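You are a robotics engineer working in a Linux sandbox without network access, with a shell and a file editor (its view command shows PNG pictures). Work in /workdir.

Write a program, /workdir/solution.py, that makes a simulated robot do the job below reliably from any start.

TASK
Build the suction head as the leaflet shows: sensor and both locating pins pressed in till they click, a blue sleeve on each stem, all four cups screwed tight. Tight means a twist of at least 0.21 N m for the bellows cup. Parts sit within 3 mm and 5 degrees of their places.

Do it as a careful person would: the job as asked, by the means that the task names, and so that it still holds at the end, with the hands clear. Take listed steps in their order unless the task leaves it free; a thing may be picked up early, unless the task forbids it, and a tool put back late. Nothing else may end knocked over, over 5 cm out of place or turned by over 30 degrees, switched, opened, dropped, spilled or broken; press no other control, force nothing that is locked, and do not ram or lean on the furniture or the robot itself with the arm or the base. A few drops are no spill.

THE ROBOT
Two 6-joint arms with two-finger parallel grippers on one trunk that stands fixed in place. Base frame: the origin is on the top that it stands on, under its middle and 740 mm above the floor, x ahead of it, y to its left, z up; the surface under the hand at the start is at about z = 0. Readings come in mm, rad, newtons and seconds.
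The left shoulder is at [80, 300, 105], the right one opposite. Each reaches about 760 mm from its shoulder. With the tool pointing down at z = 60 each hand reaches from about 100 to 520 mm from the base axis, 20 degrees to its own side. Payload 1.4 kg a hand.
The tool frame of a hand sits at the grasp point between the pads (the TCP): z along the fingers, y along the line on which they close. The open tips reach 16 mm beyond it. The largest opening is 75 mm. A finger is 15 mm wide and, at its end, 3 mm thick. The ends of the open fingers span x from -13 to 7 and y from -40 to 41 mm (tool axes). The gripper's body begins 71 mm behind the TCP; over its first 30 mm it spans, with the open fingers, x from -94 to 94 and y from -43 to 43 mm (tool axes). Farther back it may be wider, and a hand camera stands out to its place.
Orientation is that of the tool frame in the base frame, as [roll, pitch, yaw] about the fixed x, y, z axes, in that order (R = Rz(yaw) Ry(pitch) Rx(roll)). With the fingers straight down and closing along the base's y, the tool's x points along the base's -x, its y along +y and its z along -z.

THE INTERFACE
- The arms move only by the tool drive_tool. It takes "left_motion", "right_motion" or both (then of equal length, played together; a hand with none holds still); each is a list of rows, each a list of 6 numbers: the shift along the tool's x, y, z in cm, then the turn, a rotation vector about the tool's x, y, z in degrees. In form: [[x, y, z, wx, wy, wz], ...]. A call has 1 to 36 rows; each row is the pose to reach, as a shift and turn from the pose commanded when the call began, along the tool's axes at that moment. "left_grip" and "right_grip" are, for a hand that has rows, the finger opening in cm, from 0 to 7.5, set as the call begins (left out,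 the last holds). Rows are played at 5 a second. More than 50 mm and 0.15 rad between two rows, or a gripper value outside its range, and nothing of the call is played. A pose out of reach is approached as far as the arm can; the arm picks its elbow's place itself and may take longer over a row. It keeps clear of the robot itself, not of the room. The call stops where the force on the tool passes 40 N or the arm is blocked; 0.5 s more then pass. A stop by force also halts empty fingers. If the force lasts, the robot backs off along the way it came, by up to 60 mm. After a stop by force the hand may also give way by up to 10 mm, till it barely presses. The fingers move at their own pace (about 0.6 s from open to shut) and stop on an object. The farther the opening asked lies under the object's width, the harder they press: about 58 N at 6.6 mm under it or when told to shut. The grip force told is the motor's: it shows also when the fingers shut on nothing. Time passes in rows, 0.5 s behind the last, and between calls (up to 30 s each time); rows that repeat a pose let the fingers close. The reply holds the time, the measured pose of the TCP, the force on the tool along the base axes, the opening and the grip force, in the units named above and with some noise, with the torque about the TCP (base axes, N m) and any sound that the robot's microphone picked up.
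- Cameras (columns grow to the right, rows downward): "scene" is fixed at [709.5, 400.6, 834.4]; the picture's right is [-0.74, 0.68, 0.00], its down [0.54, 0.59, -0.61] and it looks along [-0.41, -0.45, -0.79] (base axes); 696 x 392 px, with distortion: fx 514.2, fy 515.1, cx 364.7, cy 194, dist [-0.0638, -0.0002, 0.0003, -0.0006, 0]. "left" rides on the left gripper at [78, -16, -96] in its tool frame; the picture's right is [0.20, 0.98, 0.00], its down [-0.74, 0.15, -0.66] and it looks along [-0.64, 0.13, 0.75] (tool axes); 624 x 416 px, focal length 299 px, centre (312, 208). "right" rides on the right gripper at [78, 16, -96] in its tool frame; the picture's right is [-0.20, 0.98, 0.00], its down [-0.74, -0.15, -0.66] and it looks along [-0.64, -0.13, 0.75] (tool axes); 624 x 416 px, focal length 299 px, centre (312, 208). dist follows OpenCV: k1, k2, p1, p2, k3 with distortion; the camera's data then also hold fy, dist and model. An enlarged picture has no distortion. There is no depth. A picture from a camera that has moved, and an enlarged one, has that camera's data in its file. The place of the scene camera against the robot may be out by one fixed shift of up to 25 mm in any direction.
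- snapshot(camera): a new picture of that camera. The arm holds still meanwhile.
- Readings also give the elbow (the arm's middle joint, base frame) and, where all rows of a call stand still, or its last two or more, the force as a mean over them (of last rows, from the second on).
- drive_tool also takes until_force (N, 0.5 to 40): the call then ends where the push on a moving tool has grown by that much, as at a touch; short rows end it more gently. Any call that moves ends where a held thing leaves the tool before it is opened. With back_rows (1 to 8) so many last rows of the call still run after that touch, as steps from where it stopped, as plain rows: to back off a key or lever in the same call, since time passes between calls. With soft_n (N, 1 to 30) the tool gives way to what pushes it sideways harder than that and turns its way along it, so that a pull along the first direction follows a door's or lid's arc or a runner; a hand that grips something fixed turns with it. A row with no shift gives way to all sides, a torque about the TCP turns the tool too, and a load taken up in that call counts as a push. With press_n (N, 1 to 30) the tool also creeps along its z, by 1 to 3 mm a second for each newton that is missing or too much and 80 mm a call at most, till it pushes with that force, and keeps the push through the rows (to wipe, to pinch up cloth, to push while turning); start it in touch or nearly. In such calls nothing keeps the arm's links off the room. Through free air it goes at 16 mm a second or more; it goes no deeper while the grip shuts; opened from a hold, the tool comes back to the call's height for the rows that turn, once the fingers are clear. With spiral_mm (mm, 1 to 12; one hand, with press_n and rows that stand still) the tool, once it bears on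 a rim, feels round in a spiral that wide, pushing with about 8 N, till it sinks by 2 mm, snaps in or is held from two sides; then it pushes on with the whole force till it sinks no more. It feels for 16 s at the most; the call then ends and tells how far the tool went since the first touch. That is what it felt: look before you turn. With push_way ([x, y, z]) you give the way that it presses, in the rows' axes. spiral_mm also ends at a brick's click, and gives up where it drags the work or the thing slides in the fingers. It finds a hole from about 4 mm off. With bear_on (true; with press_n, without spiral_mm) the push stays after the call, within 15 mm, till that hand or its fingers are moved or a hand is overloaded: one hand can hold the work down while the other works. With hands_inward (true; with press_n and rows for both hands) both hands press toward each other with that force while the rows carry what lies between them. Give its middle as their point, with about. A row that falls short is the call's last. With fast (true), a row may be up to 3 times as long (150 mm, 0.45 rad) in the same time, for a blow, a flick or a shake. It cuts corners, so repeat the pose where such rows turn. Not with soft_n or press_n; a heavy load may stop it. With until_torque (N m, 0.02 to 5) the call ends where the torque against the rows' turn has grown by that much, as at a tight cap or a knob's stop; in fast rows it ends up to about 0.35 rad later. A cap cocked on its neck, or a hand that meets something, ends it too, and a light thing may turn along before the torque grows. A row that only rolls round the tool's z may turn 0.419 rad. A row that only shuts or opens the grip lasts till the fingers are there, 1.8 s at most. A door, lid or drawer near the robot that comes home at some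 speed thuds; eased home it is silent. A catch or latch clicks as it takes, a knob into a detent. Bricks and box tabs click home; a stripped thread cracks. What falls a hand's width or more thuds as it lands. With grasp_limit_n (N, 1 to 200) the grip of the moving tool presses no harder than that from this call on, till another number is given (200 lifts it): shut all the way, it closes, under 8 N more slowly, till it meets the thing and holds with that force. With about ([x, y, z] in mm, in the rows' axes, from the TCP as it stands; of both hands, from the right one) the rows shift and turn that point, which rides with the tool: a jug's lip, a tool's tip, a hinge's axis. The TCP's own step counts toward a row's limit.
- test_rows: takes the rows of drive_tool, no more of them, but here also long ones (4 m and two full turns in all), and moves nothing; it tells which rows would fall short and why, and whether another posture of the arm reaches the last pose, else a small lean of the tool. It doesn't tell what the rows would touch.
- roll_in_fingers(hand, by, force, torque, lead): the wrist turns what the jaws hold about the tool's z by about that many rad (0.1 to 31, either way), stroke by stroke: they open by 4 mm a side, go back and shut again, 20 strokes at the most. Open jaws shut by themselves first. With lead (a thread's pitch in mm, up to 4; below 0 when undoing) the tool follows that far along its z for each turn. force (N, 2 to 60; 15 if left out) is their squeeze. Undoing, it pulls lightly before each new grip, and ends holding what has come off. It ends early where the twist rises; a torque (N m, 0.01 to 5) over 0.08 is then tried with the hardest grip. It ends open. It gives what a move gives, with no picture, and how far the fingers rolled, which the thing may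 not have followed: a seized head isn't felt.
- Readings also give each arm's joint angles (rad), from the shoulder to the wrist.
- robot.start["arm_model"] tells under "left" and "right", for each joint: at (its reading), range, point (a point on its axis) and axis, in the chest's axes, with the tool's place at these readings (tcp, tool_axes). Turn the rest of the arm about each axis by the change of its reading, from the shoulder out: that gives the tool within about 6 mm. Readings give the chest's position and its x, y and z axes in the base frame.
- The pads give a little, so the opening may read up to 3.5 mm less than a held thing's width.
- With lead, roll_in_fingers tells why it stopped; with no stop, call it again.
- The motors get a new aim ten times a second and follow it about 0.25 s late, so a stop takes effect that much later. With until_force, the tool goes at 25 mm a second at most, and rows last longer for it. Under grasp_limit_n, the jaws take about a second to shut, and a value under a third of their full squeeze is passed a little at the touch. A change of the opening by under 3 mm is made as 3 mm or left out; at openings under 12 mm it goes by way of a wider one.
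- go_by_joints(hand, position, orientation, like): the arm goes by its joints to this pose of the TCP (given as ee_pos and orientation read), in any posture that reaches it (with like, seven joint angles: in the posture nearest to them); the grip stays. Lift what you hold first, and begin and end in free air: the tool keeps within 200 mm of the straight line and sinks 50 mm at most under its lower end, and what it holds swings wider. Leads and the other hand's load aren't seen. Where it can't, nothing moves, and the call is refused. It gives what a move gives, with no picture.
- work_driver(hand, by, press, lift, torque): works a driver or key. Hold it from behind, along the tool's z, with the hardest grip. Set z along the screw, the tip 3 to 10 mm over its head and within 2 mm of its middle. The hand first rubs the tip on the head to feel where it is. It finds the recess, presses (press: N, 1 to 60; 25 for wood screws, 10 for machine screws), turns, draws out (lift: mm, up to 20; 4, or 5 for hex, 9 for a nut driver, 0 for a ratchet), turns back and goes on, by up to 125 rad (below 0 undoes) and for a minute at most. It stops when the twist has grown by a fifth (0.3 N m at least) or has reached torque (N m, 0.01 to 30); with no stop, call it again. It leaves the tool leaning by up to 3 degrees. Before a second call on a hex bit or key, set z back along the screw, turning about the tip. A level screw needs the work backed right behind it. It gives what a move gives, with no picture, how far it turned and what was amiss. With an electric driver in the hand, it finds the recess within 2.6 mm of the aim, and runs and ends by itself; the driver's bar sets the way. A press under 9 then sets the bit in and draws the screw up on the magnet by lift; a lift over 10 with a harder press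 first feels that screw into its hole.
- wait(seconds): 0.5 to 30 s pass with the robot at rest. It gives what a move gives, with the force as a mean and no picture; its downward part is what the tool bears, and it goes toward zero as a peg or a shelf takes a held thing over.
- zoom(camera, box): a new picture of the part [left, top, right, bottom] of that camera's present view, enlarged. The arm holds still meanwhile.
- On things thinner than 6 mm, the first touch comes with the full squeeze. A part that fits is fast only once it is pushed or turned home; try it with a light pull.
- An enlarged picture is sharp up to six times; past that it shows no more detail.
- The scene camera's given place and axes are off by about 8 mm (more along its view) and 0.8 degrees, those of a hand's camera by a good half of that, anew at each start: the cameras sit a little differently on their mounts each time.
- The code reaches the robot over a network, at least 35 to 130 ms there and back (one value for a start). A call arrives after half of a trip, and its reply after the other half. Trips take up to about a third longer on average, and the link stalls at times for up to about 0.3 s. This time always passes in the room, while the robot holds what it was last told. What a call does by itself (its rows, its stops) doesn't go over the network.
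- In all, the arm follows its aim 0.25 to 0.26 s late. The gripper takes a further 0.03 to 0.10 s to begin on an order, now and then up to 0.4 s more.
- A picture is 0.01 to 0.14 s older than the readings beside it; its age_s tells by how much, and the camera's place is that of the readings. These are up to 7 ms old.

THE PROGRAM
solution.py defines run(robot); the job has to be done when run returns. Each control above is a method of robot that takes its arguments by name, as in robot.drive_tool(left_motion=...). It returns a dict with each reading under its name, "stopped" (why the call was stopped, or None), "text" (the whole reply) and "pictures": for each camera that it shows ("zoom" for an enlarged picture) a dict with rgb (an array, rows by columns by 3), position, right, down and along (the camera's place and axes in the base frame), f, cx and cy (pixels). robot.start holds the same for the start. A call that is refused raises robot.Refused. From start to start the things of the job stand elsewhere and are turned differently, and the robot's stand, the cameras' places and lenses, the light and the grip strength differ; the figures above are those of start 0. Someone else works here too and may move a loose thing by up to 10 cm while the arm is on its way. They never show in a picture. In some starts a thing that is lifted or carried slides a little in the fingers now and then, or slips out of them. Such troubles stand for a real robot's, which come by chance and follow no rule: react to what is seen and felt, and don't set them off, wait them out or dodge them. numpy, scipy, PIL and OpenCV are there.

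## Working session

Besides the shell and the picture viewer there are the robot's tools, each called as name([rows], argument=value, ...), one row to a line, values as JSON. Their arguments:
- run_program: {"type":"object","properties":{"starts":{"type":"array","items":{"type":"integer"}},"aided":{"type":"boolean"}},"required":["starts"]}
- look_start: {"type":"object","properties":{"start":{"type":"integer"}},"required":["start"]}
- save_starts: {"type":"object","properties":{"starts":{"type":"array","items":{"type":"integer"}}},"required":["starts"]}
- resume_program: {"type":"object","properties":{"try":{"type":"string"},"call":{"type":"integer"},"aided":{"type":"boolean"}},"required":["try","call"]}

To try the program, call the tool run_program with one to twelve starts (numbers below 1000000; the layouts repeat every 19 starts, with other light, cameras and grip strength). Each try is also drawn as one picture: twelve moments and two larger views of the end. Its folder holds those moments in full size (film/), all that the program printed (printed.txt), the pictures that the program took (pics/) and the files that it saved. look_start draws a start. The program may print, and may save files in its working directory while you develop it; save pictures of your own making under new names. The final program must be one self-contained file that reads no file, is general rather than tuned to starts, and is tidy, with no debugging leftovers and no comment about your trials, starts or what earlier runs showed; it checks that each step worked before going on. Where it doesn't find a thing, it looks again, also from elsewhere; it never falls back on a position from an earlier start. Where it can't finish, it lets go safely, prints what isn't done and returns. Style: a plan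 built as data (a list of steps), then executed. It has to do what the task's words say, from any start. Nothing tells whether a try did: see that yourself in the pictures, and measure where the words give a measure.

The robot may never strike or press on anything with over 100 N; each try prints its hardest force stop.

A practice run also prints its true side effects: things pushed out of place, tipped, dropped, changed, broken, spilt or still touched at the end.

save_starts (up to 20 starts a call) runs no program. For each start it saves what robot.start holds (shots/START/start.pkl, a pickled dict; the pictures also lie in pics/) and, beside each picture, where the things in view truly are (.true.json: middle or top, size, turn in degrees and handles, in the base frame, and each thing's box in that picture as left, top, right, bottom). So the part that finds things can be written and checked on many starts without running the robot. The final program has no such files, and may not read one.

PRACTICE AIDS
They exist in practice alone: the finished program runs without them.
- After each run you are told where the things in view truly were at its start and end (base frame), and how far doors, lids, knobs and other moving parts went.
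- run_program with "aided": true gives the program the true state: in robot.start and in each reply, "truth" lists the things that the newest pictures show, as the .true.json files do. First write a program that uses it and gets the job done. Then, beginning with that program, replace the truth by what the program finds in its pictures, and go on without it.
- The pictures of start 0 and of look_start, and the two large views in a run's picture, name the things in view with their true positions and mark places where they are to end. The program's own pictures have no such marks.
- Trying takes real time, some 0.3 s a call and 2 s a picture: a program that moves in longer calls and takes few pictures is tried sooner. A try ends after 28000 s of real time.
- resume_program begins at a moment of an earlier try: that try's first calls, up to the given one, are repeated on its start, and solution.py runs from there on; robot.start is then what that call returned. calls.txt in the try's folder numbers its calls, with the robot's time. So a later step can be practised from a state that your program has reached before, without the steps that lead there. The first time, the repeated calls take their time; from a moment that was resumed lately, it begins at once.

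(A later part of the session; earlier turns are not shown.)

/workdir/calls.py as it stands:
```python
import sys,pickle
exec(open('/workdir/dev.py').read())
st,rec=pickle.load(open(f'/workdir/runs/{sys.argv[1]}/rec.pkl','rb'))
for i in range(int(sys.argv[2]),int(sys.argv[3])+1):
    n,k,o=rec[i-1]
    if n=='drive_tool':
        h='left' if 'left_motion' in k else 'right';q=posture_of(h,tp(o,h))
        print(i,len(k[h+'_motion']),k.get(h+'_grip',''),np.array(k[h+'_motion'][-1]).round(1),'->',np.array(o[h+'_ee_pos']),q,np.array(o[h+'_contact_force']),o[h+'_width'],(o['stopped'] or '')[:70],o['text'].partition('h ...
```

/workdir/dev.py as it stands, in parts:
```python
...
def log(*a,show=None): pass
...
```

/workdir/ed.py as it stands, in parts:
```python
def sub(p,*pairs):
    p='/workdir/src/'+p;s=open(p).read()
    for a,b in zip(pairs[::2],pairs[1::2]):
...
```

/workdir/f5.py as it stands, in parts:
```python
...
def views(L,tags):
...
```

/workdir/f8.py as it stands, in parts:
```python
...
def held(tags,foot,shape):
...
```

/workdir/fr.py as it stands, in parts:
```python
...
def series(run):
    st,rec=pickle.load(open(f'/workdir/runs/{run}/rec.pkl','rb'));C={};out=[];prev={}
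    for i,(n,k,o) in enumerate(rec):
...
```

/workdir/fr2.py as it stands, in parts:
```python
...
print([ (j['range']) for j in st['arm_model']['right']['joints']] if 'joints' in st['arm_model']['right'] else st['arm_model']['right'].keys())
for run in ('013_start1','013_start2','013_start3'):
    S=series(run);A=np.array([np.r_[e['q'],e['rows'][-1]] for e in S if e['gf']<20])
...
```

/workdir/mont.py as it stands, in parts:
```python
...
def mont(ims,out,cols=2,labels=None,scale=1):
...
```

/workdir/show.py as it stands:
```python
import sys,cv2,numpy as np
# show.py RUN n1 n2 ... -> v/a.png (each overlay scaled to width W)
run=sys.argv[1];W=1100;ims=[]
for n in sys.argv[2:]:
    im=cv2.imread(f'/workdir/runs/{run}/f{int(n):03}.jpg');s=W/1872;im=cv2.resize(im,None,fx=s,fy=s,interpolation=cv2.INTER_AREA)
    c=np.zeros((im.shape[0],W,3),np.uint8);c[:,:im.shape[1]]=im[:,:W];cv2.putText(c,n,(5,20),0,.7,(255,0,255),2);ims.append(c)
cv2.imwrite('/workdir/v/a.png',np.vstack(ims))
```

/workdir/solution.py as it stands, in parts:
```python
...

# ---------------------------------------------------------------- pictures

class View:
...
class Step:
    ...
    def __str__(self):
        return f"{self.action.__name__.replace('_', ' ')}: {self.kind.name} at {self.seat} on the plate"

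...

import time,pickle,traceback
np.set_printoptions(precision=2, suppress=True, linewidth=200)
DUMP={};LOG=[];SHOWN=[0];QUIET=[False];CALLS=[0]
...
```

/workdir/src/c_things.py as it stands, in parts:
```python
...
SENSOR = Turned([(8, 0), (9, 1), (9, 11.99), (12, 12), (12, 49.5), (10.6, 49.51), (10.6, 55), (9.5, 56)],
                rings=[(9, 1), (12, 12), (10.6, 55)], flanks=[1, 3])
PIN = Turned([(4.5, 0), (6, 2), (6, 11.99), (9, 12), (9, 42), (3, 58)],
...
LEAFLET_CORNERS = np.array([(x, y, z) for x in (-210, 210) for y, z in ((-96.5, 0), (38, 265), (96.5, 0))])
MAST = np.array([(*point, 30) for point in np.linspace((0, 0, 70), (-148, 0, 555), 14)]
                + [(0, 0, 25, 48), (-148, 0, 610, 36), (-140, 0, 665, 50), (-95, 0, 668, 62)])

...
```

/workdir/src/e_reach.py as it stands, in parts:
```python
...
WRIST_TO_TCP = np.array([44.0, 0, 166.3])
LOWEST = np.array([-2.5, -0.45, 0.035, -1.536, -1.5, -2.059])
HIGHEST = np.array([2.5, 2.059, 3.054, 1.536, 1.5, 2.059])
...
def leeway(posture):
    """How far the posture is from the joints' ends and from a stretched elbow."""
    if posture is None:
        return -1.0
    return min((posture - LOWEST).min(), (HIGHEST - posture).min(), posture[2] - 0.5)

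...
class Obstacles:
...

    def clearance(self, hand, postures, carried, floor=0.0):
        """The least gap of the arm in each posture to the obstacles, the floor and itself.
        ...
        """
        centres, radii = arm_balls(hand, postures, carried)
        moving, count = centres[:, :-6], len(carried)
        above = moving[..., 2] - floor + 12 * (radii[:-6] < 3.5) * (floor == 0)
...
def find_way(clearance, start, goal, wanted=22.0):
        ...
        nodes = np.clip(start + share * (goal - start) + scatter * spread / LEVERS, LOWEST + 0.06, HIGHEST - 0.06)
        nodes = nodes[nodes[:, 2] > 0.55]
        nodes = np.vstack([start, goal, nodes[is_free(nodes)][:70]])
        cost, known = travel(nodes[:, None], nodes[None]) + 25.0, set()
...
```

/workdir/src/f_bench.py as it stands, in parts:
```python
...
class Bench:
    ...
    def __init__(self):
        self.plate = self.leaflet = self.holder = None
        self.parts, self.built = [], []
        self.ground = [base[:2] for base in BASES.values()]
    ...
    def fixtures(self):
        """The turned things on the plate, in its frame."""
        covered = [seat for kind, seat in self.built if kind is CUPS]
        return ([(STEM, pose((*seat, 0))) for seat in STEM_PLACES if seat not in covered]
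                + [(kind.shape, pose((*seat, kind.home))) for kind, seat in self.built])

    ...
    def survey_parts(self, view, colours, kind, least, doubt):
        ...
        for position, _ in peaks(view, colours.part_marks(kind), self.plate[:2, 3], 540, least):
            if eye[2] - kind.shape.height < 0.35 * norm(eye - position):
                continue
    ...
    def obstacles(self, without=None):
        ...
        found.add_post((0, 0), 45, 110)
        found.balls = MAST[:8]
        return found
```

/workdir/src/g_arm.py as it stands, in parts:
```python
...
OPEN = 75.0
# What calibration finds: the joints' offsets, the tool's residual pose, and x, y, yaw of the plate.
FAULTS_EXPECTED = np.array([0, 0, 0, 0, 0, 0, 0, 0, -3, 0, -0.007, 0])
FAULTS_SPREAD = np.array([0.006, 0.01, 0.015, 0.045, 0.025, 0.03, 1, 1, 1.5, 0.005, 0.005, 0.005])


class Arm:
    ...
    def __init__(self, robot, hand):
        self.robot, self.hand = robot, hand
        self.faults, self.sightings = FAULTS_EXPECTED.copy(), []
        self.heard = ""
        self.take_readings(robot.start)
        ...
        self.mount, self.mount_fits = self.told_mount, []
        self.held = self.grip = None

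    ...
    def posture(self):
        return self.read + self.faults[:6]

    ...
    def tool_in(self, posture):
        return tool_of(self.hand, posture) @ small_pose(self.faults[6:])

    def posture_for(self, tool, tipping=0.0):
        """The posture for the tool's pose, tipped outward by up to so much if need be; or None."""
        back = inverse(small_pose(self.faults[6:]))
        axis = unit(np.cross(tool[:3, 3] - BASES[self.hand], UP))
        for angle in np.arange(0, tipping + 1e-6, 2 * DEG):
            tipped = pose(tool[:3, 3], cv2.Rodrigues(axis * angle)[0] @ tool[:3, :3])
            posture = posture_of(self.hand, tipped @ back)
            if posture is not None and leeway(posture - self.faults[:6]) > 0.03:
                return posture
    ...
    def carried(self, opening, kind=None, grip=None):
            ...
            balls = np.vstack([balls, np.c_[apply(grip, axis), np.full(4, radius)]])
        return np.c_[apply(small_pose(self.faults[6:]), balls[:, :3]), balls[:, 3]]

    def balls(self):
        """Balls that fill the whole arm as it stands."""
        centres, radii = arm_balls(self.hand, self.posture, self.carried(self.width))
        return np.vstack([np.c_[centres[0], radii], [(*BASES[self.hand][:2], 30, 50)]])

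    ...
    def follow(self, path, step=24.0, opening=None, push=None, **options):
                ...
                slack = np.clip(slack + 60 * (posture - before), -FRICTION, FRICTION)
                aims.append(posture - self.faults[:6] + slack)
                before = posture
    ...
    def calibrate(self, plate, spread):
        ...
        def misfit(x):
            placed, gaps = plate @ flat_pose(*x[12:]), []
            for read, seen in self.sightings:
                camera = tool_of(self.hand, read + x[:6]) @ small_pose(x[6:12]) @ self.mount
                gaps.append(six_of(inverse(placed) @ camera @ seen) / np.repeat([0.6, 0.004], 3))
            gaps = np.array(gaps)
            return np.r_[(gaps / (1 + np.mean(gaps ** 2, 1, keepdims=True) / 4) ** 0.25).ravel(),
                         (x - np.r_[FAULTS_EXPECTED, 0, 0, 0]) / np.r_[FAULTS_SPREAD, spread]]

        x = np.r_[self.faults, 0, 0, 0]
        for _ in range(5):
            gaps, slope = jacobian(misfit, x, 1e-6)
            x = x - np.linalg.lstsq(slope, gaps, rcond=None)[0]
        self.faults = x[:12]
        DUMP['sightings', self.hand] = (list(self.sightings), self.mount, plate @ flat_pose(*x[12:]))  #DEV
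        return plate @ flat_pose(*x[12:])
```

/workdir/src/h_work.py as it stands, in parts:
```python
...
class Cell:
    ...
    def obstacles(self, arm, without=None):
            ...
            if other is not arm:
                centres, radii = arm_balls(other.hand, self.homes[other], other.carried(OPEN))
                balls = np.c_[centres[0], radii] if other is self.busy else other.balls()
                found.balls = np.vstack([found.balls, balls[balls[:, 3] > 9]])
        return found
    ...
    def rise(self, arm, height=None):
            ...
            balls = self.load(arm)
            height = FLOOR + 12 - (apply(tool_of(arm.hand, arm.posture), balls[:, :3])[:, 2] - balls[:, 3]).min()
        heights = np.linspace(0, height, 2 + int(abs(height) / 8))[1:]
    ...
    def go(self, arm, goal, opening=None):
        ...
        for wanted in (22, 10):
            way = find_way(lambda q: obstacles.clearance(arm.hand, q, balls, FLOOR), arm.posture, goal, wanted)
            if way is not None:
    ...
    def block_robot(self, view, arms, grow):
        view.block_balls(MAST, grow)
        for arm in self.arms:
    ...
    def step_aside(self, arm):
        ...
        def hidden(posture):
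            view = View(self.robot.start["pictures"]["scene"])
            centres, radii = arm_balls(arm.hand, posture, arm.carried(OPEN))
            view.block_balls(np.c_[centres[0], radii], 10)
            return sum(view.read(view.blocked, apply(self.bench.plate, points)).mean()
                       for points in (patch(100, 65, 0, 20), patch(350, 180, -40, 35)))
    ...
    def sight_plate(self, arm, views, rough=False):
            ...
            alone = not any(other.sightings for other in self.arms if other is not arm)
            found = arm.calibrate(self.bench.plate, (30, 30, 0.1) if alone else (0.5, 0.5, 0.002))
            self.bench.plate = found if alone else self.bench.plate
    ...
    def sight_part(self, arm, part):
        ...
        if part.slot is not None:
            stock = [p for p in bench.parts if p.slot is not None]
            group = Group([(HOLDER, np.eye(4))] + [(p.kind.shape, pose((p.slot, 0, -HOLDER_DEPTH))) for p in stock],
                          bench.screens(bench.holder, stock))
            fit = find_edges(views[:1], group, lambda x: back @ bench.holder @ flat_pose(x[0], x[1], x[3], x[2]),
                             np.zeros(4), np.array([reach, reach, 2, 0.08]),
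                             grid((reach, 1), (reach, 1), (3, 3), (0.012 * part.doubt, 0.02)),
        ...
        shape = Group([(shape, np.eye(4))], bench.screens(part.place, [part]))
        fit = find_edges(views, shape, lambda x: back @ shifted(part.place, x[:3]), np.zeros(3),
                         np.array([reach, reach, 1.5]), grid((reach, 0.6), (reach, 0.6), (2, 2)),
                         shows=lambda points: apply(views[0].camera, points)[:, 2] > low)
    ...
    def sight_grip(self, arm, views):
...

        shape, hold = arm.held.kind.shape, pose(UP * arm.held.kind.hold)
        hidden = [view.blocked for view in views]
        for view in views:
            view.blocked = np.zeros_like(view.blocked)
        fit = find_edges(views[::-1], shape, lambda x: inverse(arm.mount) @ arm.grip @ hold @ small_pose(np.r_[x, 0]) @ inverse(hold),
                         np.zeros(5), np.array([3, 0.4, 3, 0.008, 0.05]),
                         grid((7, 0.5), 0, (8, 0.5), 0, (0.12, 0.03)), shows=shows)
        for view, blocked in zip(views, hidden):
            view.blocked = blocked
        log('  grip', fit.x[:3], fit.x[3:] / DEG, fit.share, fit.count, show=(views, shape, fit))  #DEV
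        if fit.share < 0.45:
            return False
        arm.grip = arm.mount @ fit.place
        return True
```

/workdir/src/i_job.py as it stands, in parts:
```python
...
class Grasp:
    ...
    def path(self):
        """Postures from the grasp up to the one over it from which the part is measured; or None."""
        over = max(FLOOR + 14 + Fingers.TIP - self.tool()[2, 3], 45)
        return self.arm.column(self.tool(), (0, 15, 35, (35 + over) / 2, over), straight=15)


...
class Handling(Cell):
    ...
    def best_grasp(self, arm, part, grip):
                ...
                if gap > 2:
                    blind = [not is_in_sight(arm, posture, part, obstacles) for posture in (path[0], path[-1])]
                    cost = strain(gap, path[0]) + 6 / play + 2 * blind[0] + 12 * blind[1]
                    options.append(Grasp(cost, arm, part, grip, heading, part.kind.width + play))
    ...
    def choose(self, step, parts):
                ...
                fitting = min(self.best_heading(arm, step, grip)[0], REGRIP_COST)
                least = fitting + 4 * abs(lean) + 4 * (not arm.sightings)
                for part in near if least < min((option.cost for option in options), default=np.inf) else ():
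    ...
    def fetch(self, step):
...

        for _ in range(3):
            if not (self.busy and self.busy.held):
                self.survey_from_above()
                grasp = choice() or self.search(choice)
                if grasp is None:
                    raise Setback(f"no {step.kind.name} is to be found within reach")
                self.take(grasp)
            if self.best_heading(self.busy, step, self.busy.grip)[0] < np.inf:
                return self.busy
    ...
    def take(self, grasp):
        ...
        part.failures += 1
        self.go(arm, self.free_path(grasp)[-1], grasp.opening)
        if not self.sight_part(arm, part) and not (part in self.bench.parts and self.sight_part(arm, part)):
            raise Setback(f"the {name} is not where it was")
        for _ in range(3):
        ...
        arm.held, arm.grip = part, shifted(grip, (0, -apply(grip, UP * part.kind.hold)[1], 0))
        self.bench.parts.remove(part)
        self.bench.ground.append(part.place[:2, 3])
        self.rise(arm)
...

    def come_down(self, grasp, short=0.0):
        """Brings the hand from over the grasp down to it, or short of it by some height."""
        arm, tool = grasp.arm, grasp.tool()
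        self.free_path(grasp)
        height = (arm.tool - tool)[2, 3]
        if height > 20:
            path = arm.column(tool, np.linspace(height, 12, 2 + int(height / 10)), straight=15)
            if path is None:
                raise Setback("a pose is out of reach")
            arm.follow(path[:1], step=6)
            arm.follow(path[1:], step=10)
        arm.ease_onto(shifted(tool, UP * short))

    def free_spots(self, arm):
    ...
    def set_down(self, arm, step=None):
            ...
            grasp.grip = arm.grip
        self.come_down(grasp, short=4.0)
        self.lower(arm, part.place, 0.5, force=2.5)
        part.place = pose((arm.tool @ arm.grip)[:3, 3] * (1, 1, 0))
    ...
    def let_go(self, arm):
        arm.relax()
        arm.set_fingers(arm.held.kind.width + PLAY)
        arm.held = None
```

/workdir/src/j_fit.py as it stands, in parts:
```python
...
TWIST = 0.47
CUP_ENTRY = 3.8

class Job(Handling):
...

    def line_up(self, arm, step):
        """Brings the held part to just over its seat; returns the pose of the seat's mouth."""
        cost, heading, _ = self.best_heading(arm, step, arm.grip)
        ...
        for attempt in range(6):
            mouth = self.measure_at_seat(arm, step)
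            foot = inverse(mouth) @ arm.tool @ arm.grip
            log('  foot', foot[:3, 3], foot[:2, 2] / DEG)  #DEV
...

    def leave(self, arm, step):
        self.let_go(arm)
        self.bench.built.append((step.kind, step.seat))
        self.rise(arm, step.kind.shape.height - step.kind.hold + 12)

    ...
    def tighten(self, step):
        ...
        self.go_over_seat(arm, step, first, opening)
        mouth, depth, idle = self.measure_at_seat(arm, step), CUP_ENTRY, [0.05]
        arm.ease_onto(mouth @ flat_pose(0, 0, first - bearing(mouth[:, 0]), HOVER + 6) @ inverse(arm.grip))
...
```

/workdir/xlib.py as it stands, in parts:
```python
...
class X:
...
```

View /workdir/v/a.png

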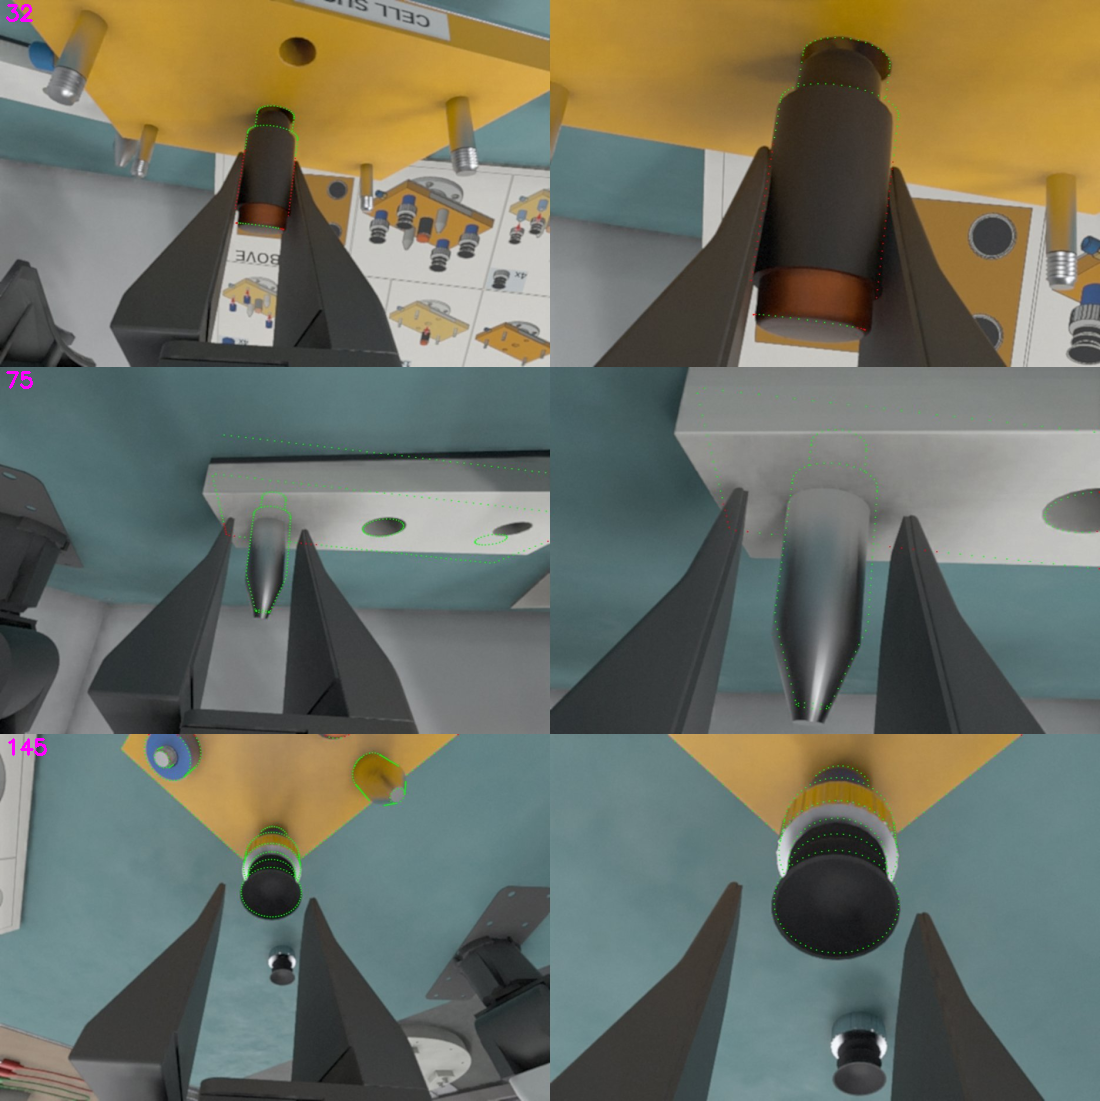

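```bash
cd /workdir && cat > replay.py <<'E'
import pickle,sys,os,types,numpy as np
class Halt(BaseException): pass
def replay(run,upto):
    """state of the run's own program just before call upto+1; returns (namespace, job, records)"""
    st,rec=pickle.load(open(f'/workdir/runs/{run}/rec.pkl','rb'));G={'__name__':'sol'}
    exec(open(f'/workdir/runs/{run}/solution.py').read().split('\nimport time,pickle')[0],G);G['log']=lambda *a,**k:None;G['DUMP']={}
    box={}
    class R:
        start=st;n=0
        class Refused(Exception):pass
        def __getattr__(s,name):
            def f(**k):
                if s.n>=upto: raise Halt
                assert rec[s.n][0]==name,(s.n,name,rec[s.n][0]);s.n+=1;return rec[s.n-1][2]
            return f
    J=G['Job'];i=J.__init__
    def init(s,r): box['job']=s;i(s,r)
    J.__init__=init
    try:G['run'](R())
    except Halt:pass
    np.set_printoptions(precision=2,suppress=True,linewidth=200)
    return G,box['job'],rec
E
cat > r1.py <<'E'
from replay import *
import cv2
G,J,rec=replay('013_start3',660);globals().update({k:v for k,v in G.items() if k[0]!='_'})
print([(p.kind.name,p.place[:3,3],p.failures) for p in J.bench.parts])
v=J.scene_view(rec[659][2]['pictures']['scene']);c=Colours(v)
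print(peaks(v,c.part_marks(CUPS),J.bench.plate[:2,3],540,.3))
p=Part(CUPS,flat_pose(55,-150),1)
for a in J.arms: print(a.hand,[(g and round(g.cost,1)) for g in [J.best_grasp(a,p,grip_for(CUPS,l)) for l in LEANS]])
im=v.rgb.copy();im[v.blocked>0]=im[v.blocked>0]//2+np.uint8([60,0,0]);cv2.imwrite('v/a.png',cv2.resize(im,None,fx=1.5,fy=1.5)[...,::-1])
E
time python r1.py
```

```text
[('cup', array([ 30.  , -37.27,   0.  ]), 0)]
[(array([ -74.81, -481.47,    0.  ]), 0.6054515242576599), (array([ 246.19, -112.47,    0.  ]), 0.5315832495689392), (array([ 702.19, -109.47,    0.  ]), 0.42115217447280884), (array([678.19, 160.53,   0.  ]), 0.40238770842552185), (array([783.19,  22.53,   0.  ]), 0.4014258086681366), (array([ 198.19, -145.47,    0.  ]), 0.3910699188709259), (array([615.19, 127.53,   0.  ]), 0.37213823199272156), (array([  57.19, -145.47,    0.  ]), 0.331140398979187), (array([621.19, 103.53,   0.  ]), 0.3289470970630646)]
left [np.float64(1.5), np.float64(1.5), np.float64(1.3), np.float64(1.3), np.float64(1.3), np.float64(1.3), np.float64(1.7)]
right [np.float64(1.3), None, np.float64(2.5), np.float64(2.2), np.float64(2.0), np.float64(1.6), np.float64(1.3)]
real	0m43.357s
user	0m43.156s
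sys	0m2.425s
```

View /workdir/v/a.png

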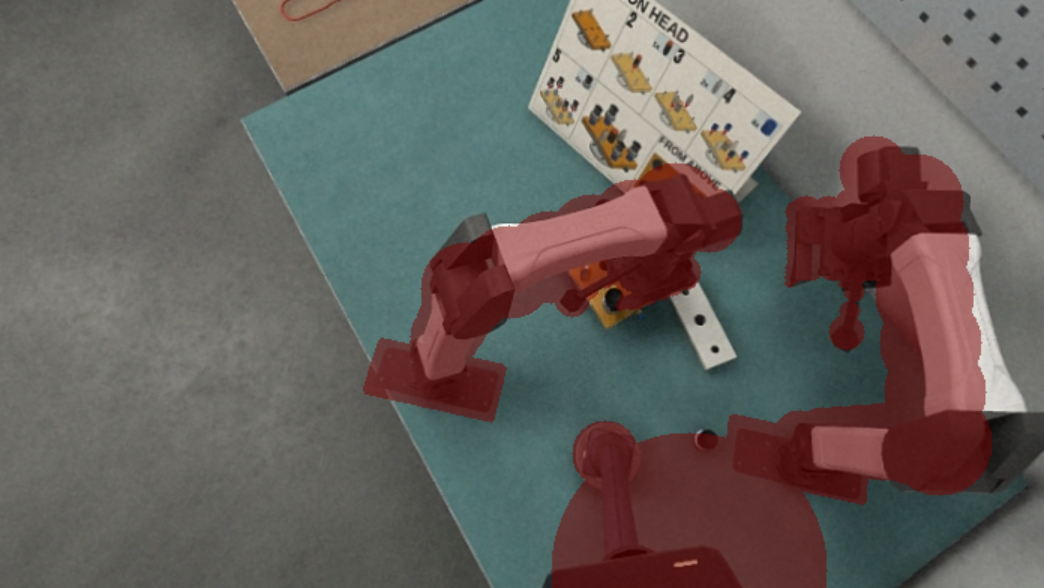

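```bash
cd /workdir && cat > r2.py <<'E'
exec(open('/workdir/dev.py').read())
out=[]
for s in range(38):
    d=pickle.load(open(f'shots/{s}/start.pkl','rb'));v=View(d['pictures']['scene'])
    p=v.local(np.array([[-120,0,665.]]));u=v.pixels(p)[0]
    if p[0,2]>0 and -60<u[0]<756 and -60<u[1]<452: out.append(s);print(s,u,p[0,2],v.told[:3,3])
ims=[]
for s in out[:6]:
    d=pickle.load(open(f'shots/{s}/start.pkl','rb'));v=View(d['pictures']['scene']);im=(255*(v.rgb/255)**.6).astype(np.uint8)
    for b in MAST:
        c=v.local(b[None,:3])[0];u=v.pixels(c);cv2.circle(im,(int(u[0]),int(u[1])),int(v.f*b[3]/c[2]),(255,0,0),1)
    ims.append(im)
mont(ims,'v/a.png',2,out)
E
python r2.py
```

```text
1 [645.98 165.09] 363.75535603503124 [-59.7 320.9 921.6]
3 [458.16 429.14] 279.2466253476582 [-66.4  80.4 982.6]
4 [148.43 280.47] 372.2873642403474 [ -87.8 -171.8 1036.5]
6 [204.78 135.2 ] 598.4841161154393 [-587.1 -182.8 1046.6]
10 [ 87.93 282.17] 286.7817538703631 [-247.5 -149.4  929.3]
11 [ 18.92 200.85] 241.2807525307245 [-320.1  -95.   853.1]
12 [681.9  -41.96] 429.97269707896953 [-81.2 534.  782.5]
14 [-38.23  -4.71] 299.6438149121915 [-431.1 -221.3  776.2]
15 [ 44.36 268.76] 290.40833967142214 [-263.  -182.2  920.2]
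16 [133.18 339.46] 264.0898492466214 [-228.9 -107.2  927.8]
17 [605.25 279.53] 317.725667895181 [-116.6  220.6  943. ]
20 [641.24 158.19] 363.4275894133656 [-68.2 324.9 915.6]
22 [530.1  429.56] 297.244095712339 [-18.4 129.2 998.3]
23 [160.04 279.63] 370.80250411764666 [ -99.  -165.5 1034.7]
26 [13.78 86.99] 258.12198672531645 [-351.1 -156.4  815.2]
28 [ 17.84 347.32] 255.63455167297866 [-254.7 -137.1  917.8]
29 [163.02  51.97] 265.3246295610269 [-371.9  -68.3  800.6]
31 [634.99  75.97] 417.985796375942 [-73.1 419.9 896.9]
34 [32.39  9.61] 296.4764295150055 [-413.9 -194.5  772.4]
36 [543.5   74.78] 696.3207202874139 [-341.3  665.3  944.4]
37 [588.2  -59.54] 874.9685870554506 [-430.7  991.4  794.8]
```

View /workdir/v/a.png

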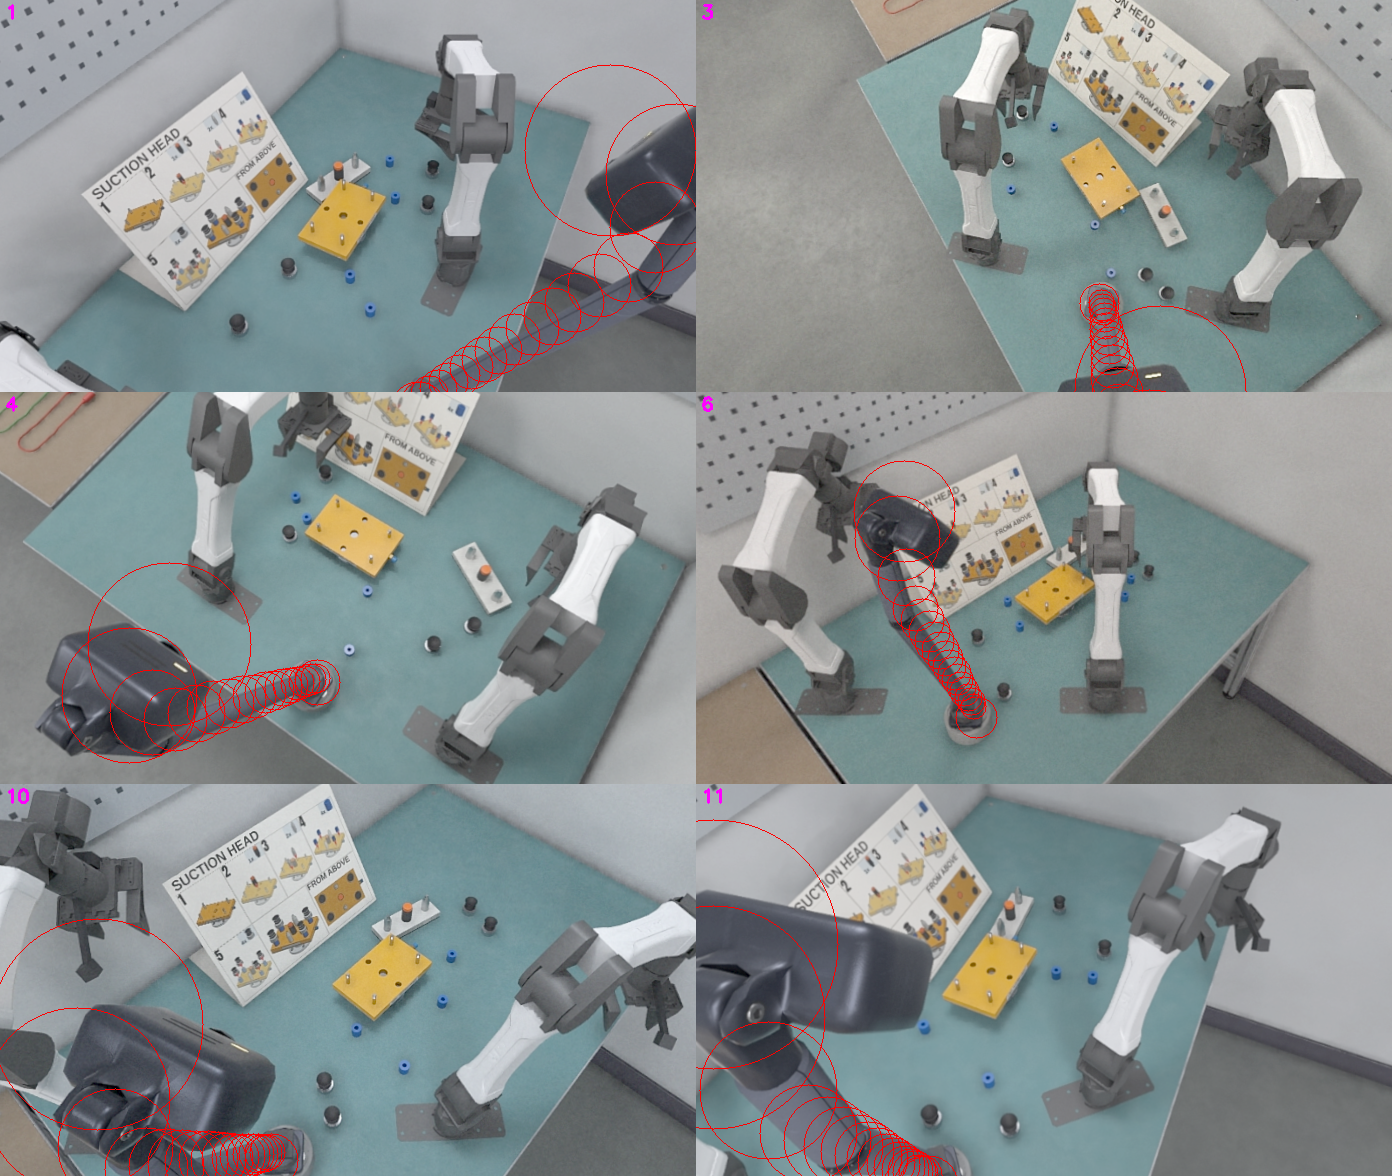

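```bash
cd /workdir
python - <<'E'
import sys;sys.path.insert(0,'/workdir')
from ed import sub
sub('c_things.py',
'rings=[(9, 1), (12, 12), (10.6, 55)]','rings=[(9, 1), (12, 12), (12, 49.5), (10.6, 55)]',
'''MAST = np.array([(*point, 30) for point in np.linspace((0, 0, 70), (-148, 0, 555), 14)]
                + [(0, 0, 25, 48), (-148, 0, 610, 36), (-140, 0, 665, 50), (-95, 0, 668, 62)])''',
'''MAST = np.array([(*point, 30) for point in np.linspace((0, 0, 70), (-148, 0, 555), 14)] + [(0, 0, 25, 48)])''')
sub('e_reach.py',
'LOWEST = np.array([-2.5, -0.45, 0.035,','LOWEST = np.array([-2.5, -0.45, 0.75,',
'''    """How far the posture is from the joints' ends and from a stretched elbow."""
    if posture is None:
        return -1.0
    return min((posture - LOWEST).min(), (HIGHEST - posture).min(), posture[2] - 0.5)''',
'''    """How far the posture is from the joints' ends; a nearly straight elbow counts as an end."""
    return min((posture - LOWEST).min(), (HIGHEST - posture).min())''',
'''        nodes = nodes[nodes[:, 2] > 0.55]
''','',
'def clearance(self, hand, postures','def clearance(self, arm, postures',
'centres, radii = arm_balls(hand, postures, carried)\n        moving','centres, radii = arm.fill(postures, carried)\n        moving')
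sub('g_arm.py',
'''# What calibration finds: the joints' offsets, the tool's residual pose, and x, y, yaw of the plate.
FAULTS_EXPECTED = np.array([0, 0, 0, 0, 0, 0, 0, 0, -3, 0, -0.007, 0])
FAULTS_SPREAD = np.array([0.006, 0.01, 0.015, 0.045, 0.025, 0.03, 1, 1, 1.5, 0.005, 0.005, 0.005])
''','''# What calibration finds: the joints' offsets, the tool's residual pose, and how the whole arm is
# shifted and turned about the place that its TCP has in the reference posture.
REFERENCE = np.array([0, 0.44, 1.35, 1.35, 0, 0])
FAULTS_EXPECTED = np.array([[0, 0.019, 0, 0, 0, 0], [0, 0, -3, 0, -0.007, 0], [0, 0, 1, -0.002, -0.02, 0]])
FAULTS_SPREAD = np.array([[0.007, 0.008, 0.01, 0.045, 0.04, 0.04], [0.6, 0.6, 1.2, 0.004, 0.004, 0.004],
                          [1.5, 1.5, 1.5, 0.005, 0.006, 0.006]])


def frames_for(hand, faults):
    """The poses that go before and behind the arm's ideal one to give the tool's true pose."""
    end = small_pose(faults[1])
    ideal, faulty = tool_of(hand, REFERENCE), tool_of(hand, REFERENCE + faults[0]) @ end
    return pose(ideal[:3, 3]) @ small_pose(faults[2]) @ pose(-faulty[:3, 3]), end
''',
'''        self.faults, self.sightings = FAULTS_EXPECTED.copy(), []
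''','''        self.faults, self.sightings = FAULTS_EXPECTED, []
        self.stand, self.end = frames_for(hand, self.faults)
''',
'return self.read + self.faults[:6]','return self.read + self.faults[0]',
'return tool_of(self.hand, posture) @ small_pose(self.faults[6:])','return self.stand @ tool_of(self.hand, posture) @ self.end',
'''        back = inverse(small_pose(self.faults[6:]))
''','',
'''posture_of(self.hand, tipped @ back)
            if posture is not None and leeway(posture - self.faults[:6]) > 0.03:''','''posture_of(self.hand, inverse(self.stand) @ tipped @ inverse(self.end))
            if posture is not None and leeway(posture - self.faults[0]) > 0.03:''',
'''        return np.c_[apply(small_pose(self.faults[6:]), balls[:, :3]), balls[:, 3]]

    def balls(self):
        """Balls that fill the whole arm as it stands."""
        centres, radii = arm_balls(self.hand, self.posture, self.carried(self.width))
''','''        return np.c_[apply(self.end, balls[:, :3]), balls[:, 3]]

    def fill(self, postures, carried):
        """Centres and radii of the balls that fill the arm in each posture."""
        centres, radii = arm_balls(self.hand, postures, carried)
        return apply(self.stand, centres), radii

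    def balls(self, posture=None):
        """Balls that fill the whole arm in a posture, or as it stands."""
        centres, radii = self.fill(self.posture if posture is None else posture, self.carried(self.width))
''',
'aims.append(posture - self.faults[:6] + slack)','aims.append(posture - self.faults[0] + slack)',
'''            placed, gaps = plate @ flat_pose(*x[12:]), []
            for read, seen in self.sightings:
                camera = tool_of(self.hand, read + x[:6]) @ small_pose(x[6:12]) @ self.mount
                gaps.append(six_of(inverse(placed) @ camera @ seen) / np.repeat([0.6, 0.004], 3))
            gaps = np.array(gaps)
''','''            stand, end = frames_for(self.hand, x[:18].reshape(3, 6))
            cameras = stand @ links(self.hand, reads + x[:6])[-1] @ end @ self.mount
            errors = inverse(plate @ flat_pose(*x[18:])) @ cameras @ seen
            gaps = np.c_[errors[:, :3, 3] / 0.6, Rotation.from_matrix(errors[:, :3, :3]).as_rotvec() / 0.004]
''',
'''(x - np.r_[FAULTS_EXPECTED, 0, 0, 0]) / np.r_[FAULTS_SPREAD, spread]]

        x = np.r_[self.faults, 0, 0, 0]
''','''(x - np.r_[FAULTS_EXPECTED.ravel(), 0, 0, 0]) / np.r_[FAULTS_SPREAD.ravel(), spread]]

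        reads, seen = (np.array(column) for column in zip(*self.sightings))
        x = np.r_[self.faults.ravel(), 0, 0, 0]
''',
'''        self.faults = x[:12]
''','''        self.faults = x[:18].reshape(3, 6)
        self.stand, self.end = frames_for(self.hand, self.faults)
''',
'self.mount, plate @ flat_pose(*x[12:]))','self.mount, plate @ flat_pose(*x[18:]))',
'return plate @ flat_pose(*x[12:])','return plate @ flat_pose(*x[18:])',
'self.held = self.grip = None','self.held = self.grip = self.taken_with = None')
sub('h_work.py',
'''                centres, radii = arm_balls(other.hand, self.homes[other], other.carried(OPEN))
                balls = np.c_[centres[0], radii] if other is self.busy else other.balls()
''','''                balls = other.balls(self.homes[other] if other is self.busy else None)
''',
'(apply(tool_of(arm.hand, arm.posture), balls[:, :3])[:, 2] - balls[:, 3]).min()','(apply(arm.tool @ inverse(arm.end), balls[:, :3])[:, 2] - balls[:, 3]).min()',
'view.block_balls(MAST, grow)','view.block_balls(MAST, grow - 10)',
'''            centres, radii = arm_balls(arm.hand, posture, arm.carried(OPEN))
            view.block_balls(np.c_[centres[0], radii], 10)
''','''            view.block_balls(arm.balls(posture), 10)
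''',
'(30, 30, 0.1) if alone else (0.5, 0.5, 0.002)','(30, 30, 0.1) if alone else (1, 1, 0.004)',
'''back @ bench.holder @ flat_pose(x[0], x[1], x[3], x[2]),''','''back @ holder @ flat_pose(x[0], x[1], x[3], x[2]),''',
'''            stock = [p for''','''            holder = shifted(bench.holder, UP * (HOLDER_TOP - bench.holder[2, 3]))
            stock = [p for''',
'np.array([reach, reach, 2, 0.08])','np.array([reach, reach, 1.2, 0.08])',
'''        fit = find_edges(views, shape, lambda x: back @ shifted(part.place, x[:3]), np.zeros(3),
                         np.array([reach, reach, 1.5]), grid((reach, 0.6), (reach, 0.6), (2, 2)),''',
'''        place = part.place if part.slot is not None else shifted(part.place, -UP * part.place[2, 3])
        fit = find_edges(views, shape, lambda x: back @ shifted(place, x), np.zeros(3),
                         np.array([reach, reach, 0.6]), grid((reach, 0.6), (reach, 0.6), (2, 2)),''',
'''        fit = find_edges(views[::-1], shape, lambda x: inverse(arm.mount) @ arm.grip @ hold @ small_pose(np.r_[x, 0]) @ inverse(hold),
                         np.zeros(5), np.array([3, 0.4, 3, 0.008, 0.05]),
                         grid((7, 0.5), 0, (8, 0.5), 0, (0.12, 0.03)), shows=shows)
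        for view, blocked in zip(views, hidden):
            view.blocked = blocked
        log('  grip', fit.x[:3], fit.x[3:] / DEG, fit.share, fit.count, show=(views, shape, fit))  #DEV
        if fit.share < 0.45:
            return False
''','''        fit = find_edges(views[::-1], shape, place_of, np.zeros(5), np.array([0.6, 0.25, 0.6, 0.003, 0.005]),
                         grid((2, 0.5), 0, (2, 0.5), 0, 0), shows=shows, keep=2)
        slid = find_edges(views[::-1], shape, place_of, np.zeros(5), np.array([5, 0.3, 8, 0.005, 0.08]),
                          grid((8, 0.7), 0, (16, 0.7), 0, (0.2, 0.04)), shows=shows, keep=4)
        for view, blocked in zip(views, hidden):
            view.blocked = blocked
        log('  grip', fit.x[:3], fit.x[3:] / DEG, fit.share, fit.count, '|', slid.x[:3], slid.x[3:] / DEG, slid.share, show=(views, shape, fit))  #DEV
        if slid.share > max(fit.share + 0.08, 0.5):
            log('! slid', slid.x[:3], slid.x[3:] / DEG, fit.share, slid.share, show=(views, shape, slid))  #DEV
            fit, arm.taken_with = slid, arm.mount @ slid.place
        if fit.share < 0.45:
            return False
''',
'''        shape, hold = arm.held.kind.shape, pose(UP * arm.held.kind.hold)
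''','''        def place_of(x):
            return inverse(arm.mount) @ arm.taken_with @ hold @ small_pose(np.r_[x, 0]) @ inverse(hold)

        shape, hold = arm.held.kind.shape, pose(UP * arm.held.kind.hold)
''')
import re
for p in ('h_work.py','i_job.py'):
    s=open('/workdir/src/'+p).read();s=s.replace('clearance(arm.hand,','clearance(arm,');open('/workdir/src/'+p,'w').write(s)
sub('f_bench.py',
'''        found.balls = MAST[:8]''','''        found.balls = MAST[:9]''',
'''            if eye[2] - kind.shape.height < 0.35 * norm(eye - position):''','''            if eye[2] - kind.shape.height < 0.35 * norm(eye - position) or norm(position) < 58:''',
'''        covered = [seat for kind, seat in self.built if kind is CUPS]
        return ([(STEM, pose((*seat, 0))) for seat in STEM_PLACES if seat not in covered]
                + [(kind.shape, pose((*seat, kind.home))) for kind, seat in self.built])''',
'''        return ([(STEM, pose((*seat, 0))) for seat in STEM_PLACES if (CUPS, seat) not in self.built]
                + [(kind.shape, pose((*seat, height))) for (kind, seat), height in self.built.items()])''',
'self.parts, self.built = [], []','self.parts, self.built = [], {}')
sub('i_job.py',
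'''        over = max(FLOOR + 14 + Fingers.TIP - self.tool()[2, 3], 45)
        return self.arm.column(self.tool(), (0, 15, 35, (35 + over) / 2, over), straight=15)
''','''        clear = self.clear()
        over = max(FLOOR + 14 + Fingers.TIP - self.tool()[2, 3], clear + 3)
        return self.arm.column(self.tool(), (0, clear / 2, clear, (clear + over) / 2, over), straight=clear - 2)

    def clear(self):
        """How far the hand has to rise for its fingertips to be over the part."""
        return self.part.place[2, 3] + self.part.kind.shape.height + 6 - apply(self.tool(), (0, 0, Fingers.TIP))[2]
''',
'for posture in (path[0], path[-1])]','for posture in (path[2], path[-1])]',
'2 * blind[0] + 12 * blind[1]','4 * blind[0] + 12 * blind[1]',
'fitting + 4 * abs(lean) + 4','fitting + 10 * abs(lean) + 4',
'''        for _ in range(3):
            self.come_down(grasp)
            if is_in_sight(arm, arm.posture, part, self.obstacles(arm, part)) and not self.sight_part(arm, part):
                raise Setback(f"the {name} is no longer between the fingers")
            if norm((grasp.tool() - arm.tool)[:3, 3]) < 2.2:
                break
        arm.set_fingers(0)
''','''        self.poise(grasp)
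        self.free_path(grasp)
        arm.follow([arm.reach(shifted(grasp.tool(), UP * height)) for height in np.linspace(grasp.clear() - 6, 0, 5)], step=6)
        log('  down', (arm.tool - grasp.tool())[:3, 3], arm.force)  #DEV
        if (arm.tool - grasp.tool())[2, 3] > 4:
            raise Setback(f"the fingers do not get down round the {name}")
        arm.set_fingers(0)
''',
'''        self.bench.parts.remove(part)
''','''        arm.taken_with = arm.grip
        self.bench.parts.remove(part)
''',
'''    def come_down(self, grasp, short=0.0):
        """Brings the hand from over the grasp down to it, or short of it by some height."""
        arm, tool = grasp.arm, grasp.tool()
        self.free_path(grasp)
        height = (arm.tool - tool)[2, 3]
        if height > 20:
            path = arm.column(tool, np.linspace(height, 12, 2 + int(height / 10)), straight=15)
            if path is None:
                raise Setback("a pose is out of reach")
            arm.follow(path[:1], step=6)
            arm.follow(path[1:], step=10)
        arm.ease_onto(shifted(tool, UP * short))
''','''    def poise(self, grasp):
        """Corrects the hand's place until the open fingers stand just over the part."""
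        arm, part = grasp.arm, grasp.part
        for attempt in range(5):
            self.free_path(grasp)
            arm.ease_onto(shifted(grasp.tool(), UP * (grasp.clear() - 2)))
            if is_in_sight(arm, arm.posture, part, self.obstacles(arm, part)) and not self.sight_part(arm, part):
                raise Setback(f"the {part.kind.name} is no longer under the fingers")
            log('  poised', (arm.tool - grasp.tool())[:3, 3] - UP * (grasp.clear() - 2))  #DEV
            if norm((grasp.tool() - arm.tool)[:2, 3]) < 1.5 + 0.3 * attempt:
                return
        raise Setback(f"the hand does not come to rest over the {part.kind.name}")
''',
'''        self.come_down(grasp, short=4.0)
''','''        self.free_path(grasp)
        arm.ease_onto(shifted(grasp.tool(), 8 * UP))
''')
sub('j_fit.py',
'''    def line_up(self, arm, step):
        """Brings the held part to just over its seat; returns the pose of the seat's mouth."""''',
'''    def line_up(self, arm, step, offset):
        """Brings the held part to just over its seat, offset along the heading; returns the seat's mouth."""''',
'''            mouth = self.measure_at_seat(arm, step)
            foot''','''            mouth = shifted(self.measure_at_seat(arm, step), turn("z", heading)[:, 0] * offset)
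            foot''',
'''        for _ in range(5):
            mouth = self.line_up(arm, step)''','''        for offset in (0, 0, 1.2, -1.2, 2.4, -2.4):
            mouth = self.line_up(arm, step, offset)''',
'''    def leave(self, arm, step):
        self.let_go(arm)
        self.bench.built.append((step.kind, step.seat))
''','''    def leave(self, arm, step):
        self.let_go(arm)
        self.bench.built[step.kind, step.seat] = step.kind.home + CUP_TRAVEL * (step.kind is CUPS)
''',
'CUP_ENTRY = 3.8','CUP_TRAVEL = 4.0',
'self.measure_at_seat(arm, step), CUP_ENTRY, [0.05]','self.measure_at_seat(arm, step), CUPS.mouth - self.bench.built[CUPS, step.seat], [0.05]',
'''            arm.relax()
            arm.set_fingers(opening)
''','''            self.bench.built[CUPS, step.seat] = CUPS.mouth - depth
            arm.relax()
            arm.set_fingers(opening)
''')
E
python build.py dv.py; python -c "import solution"
```

```text
(no output)
```

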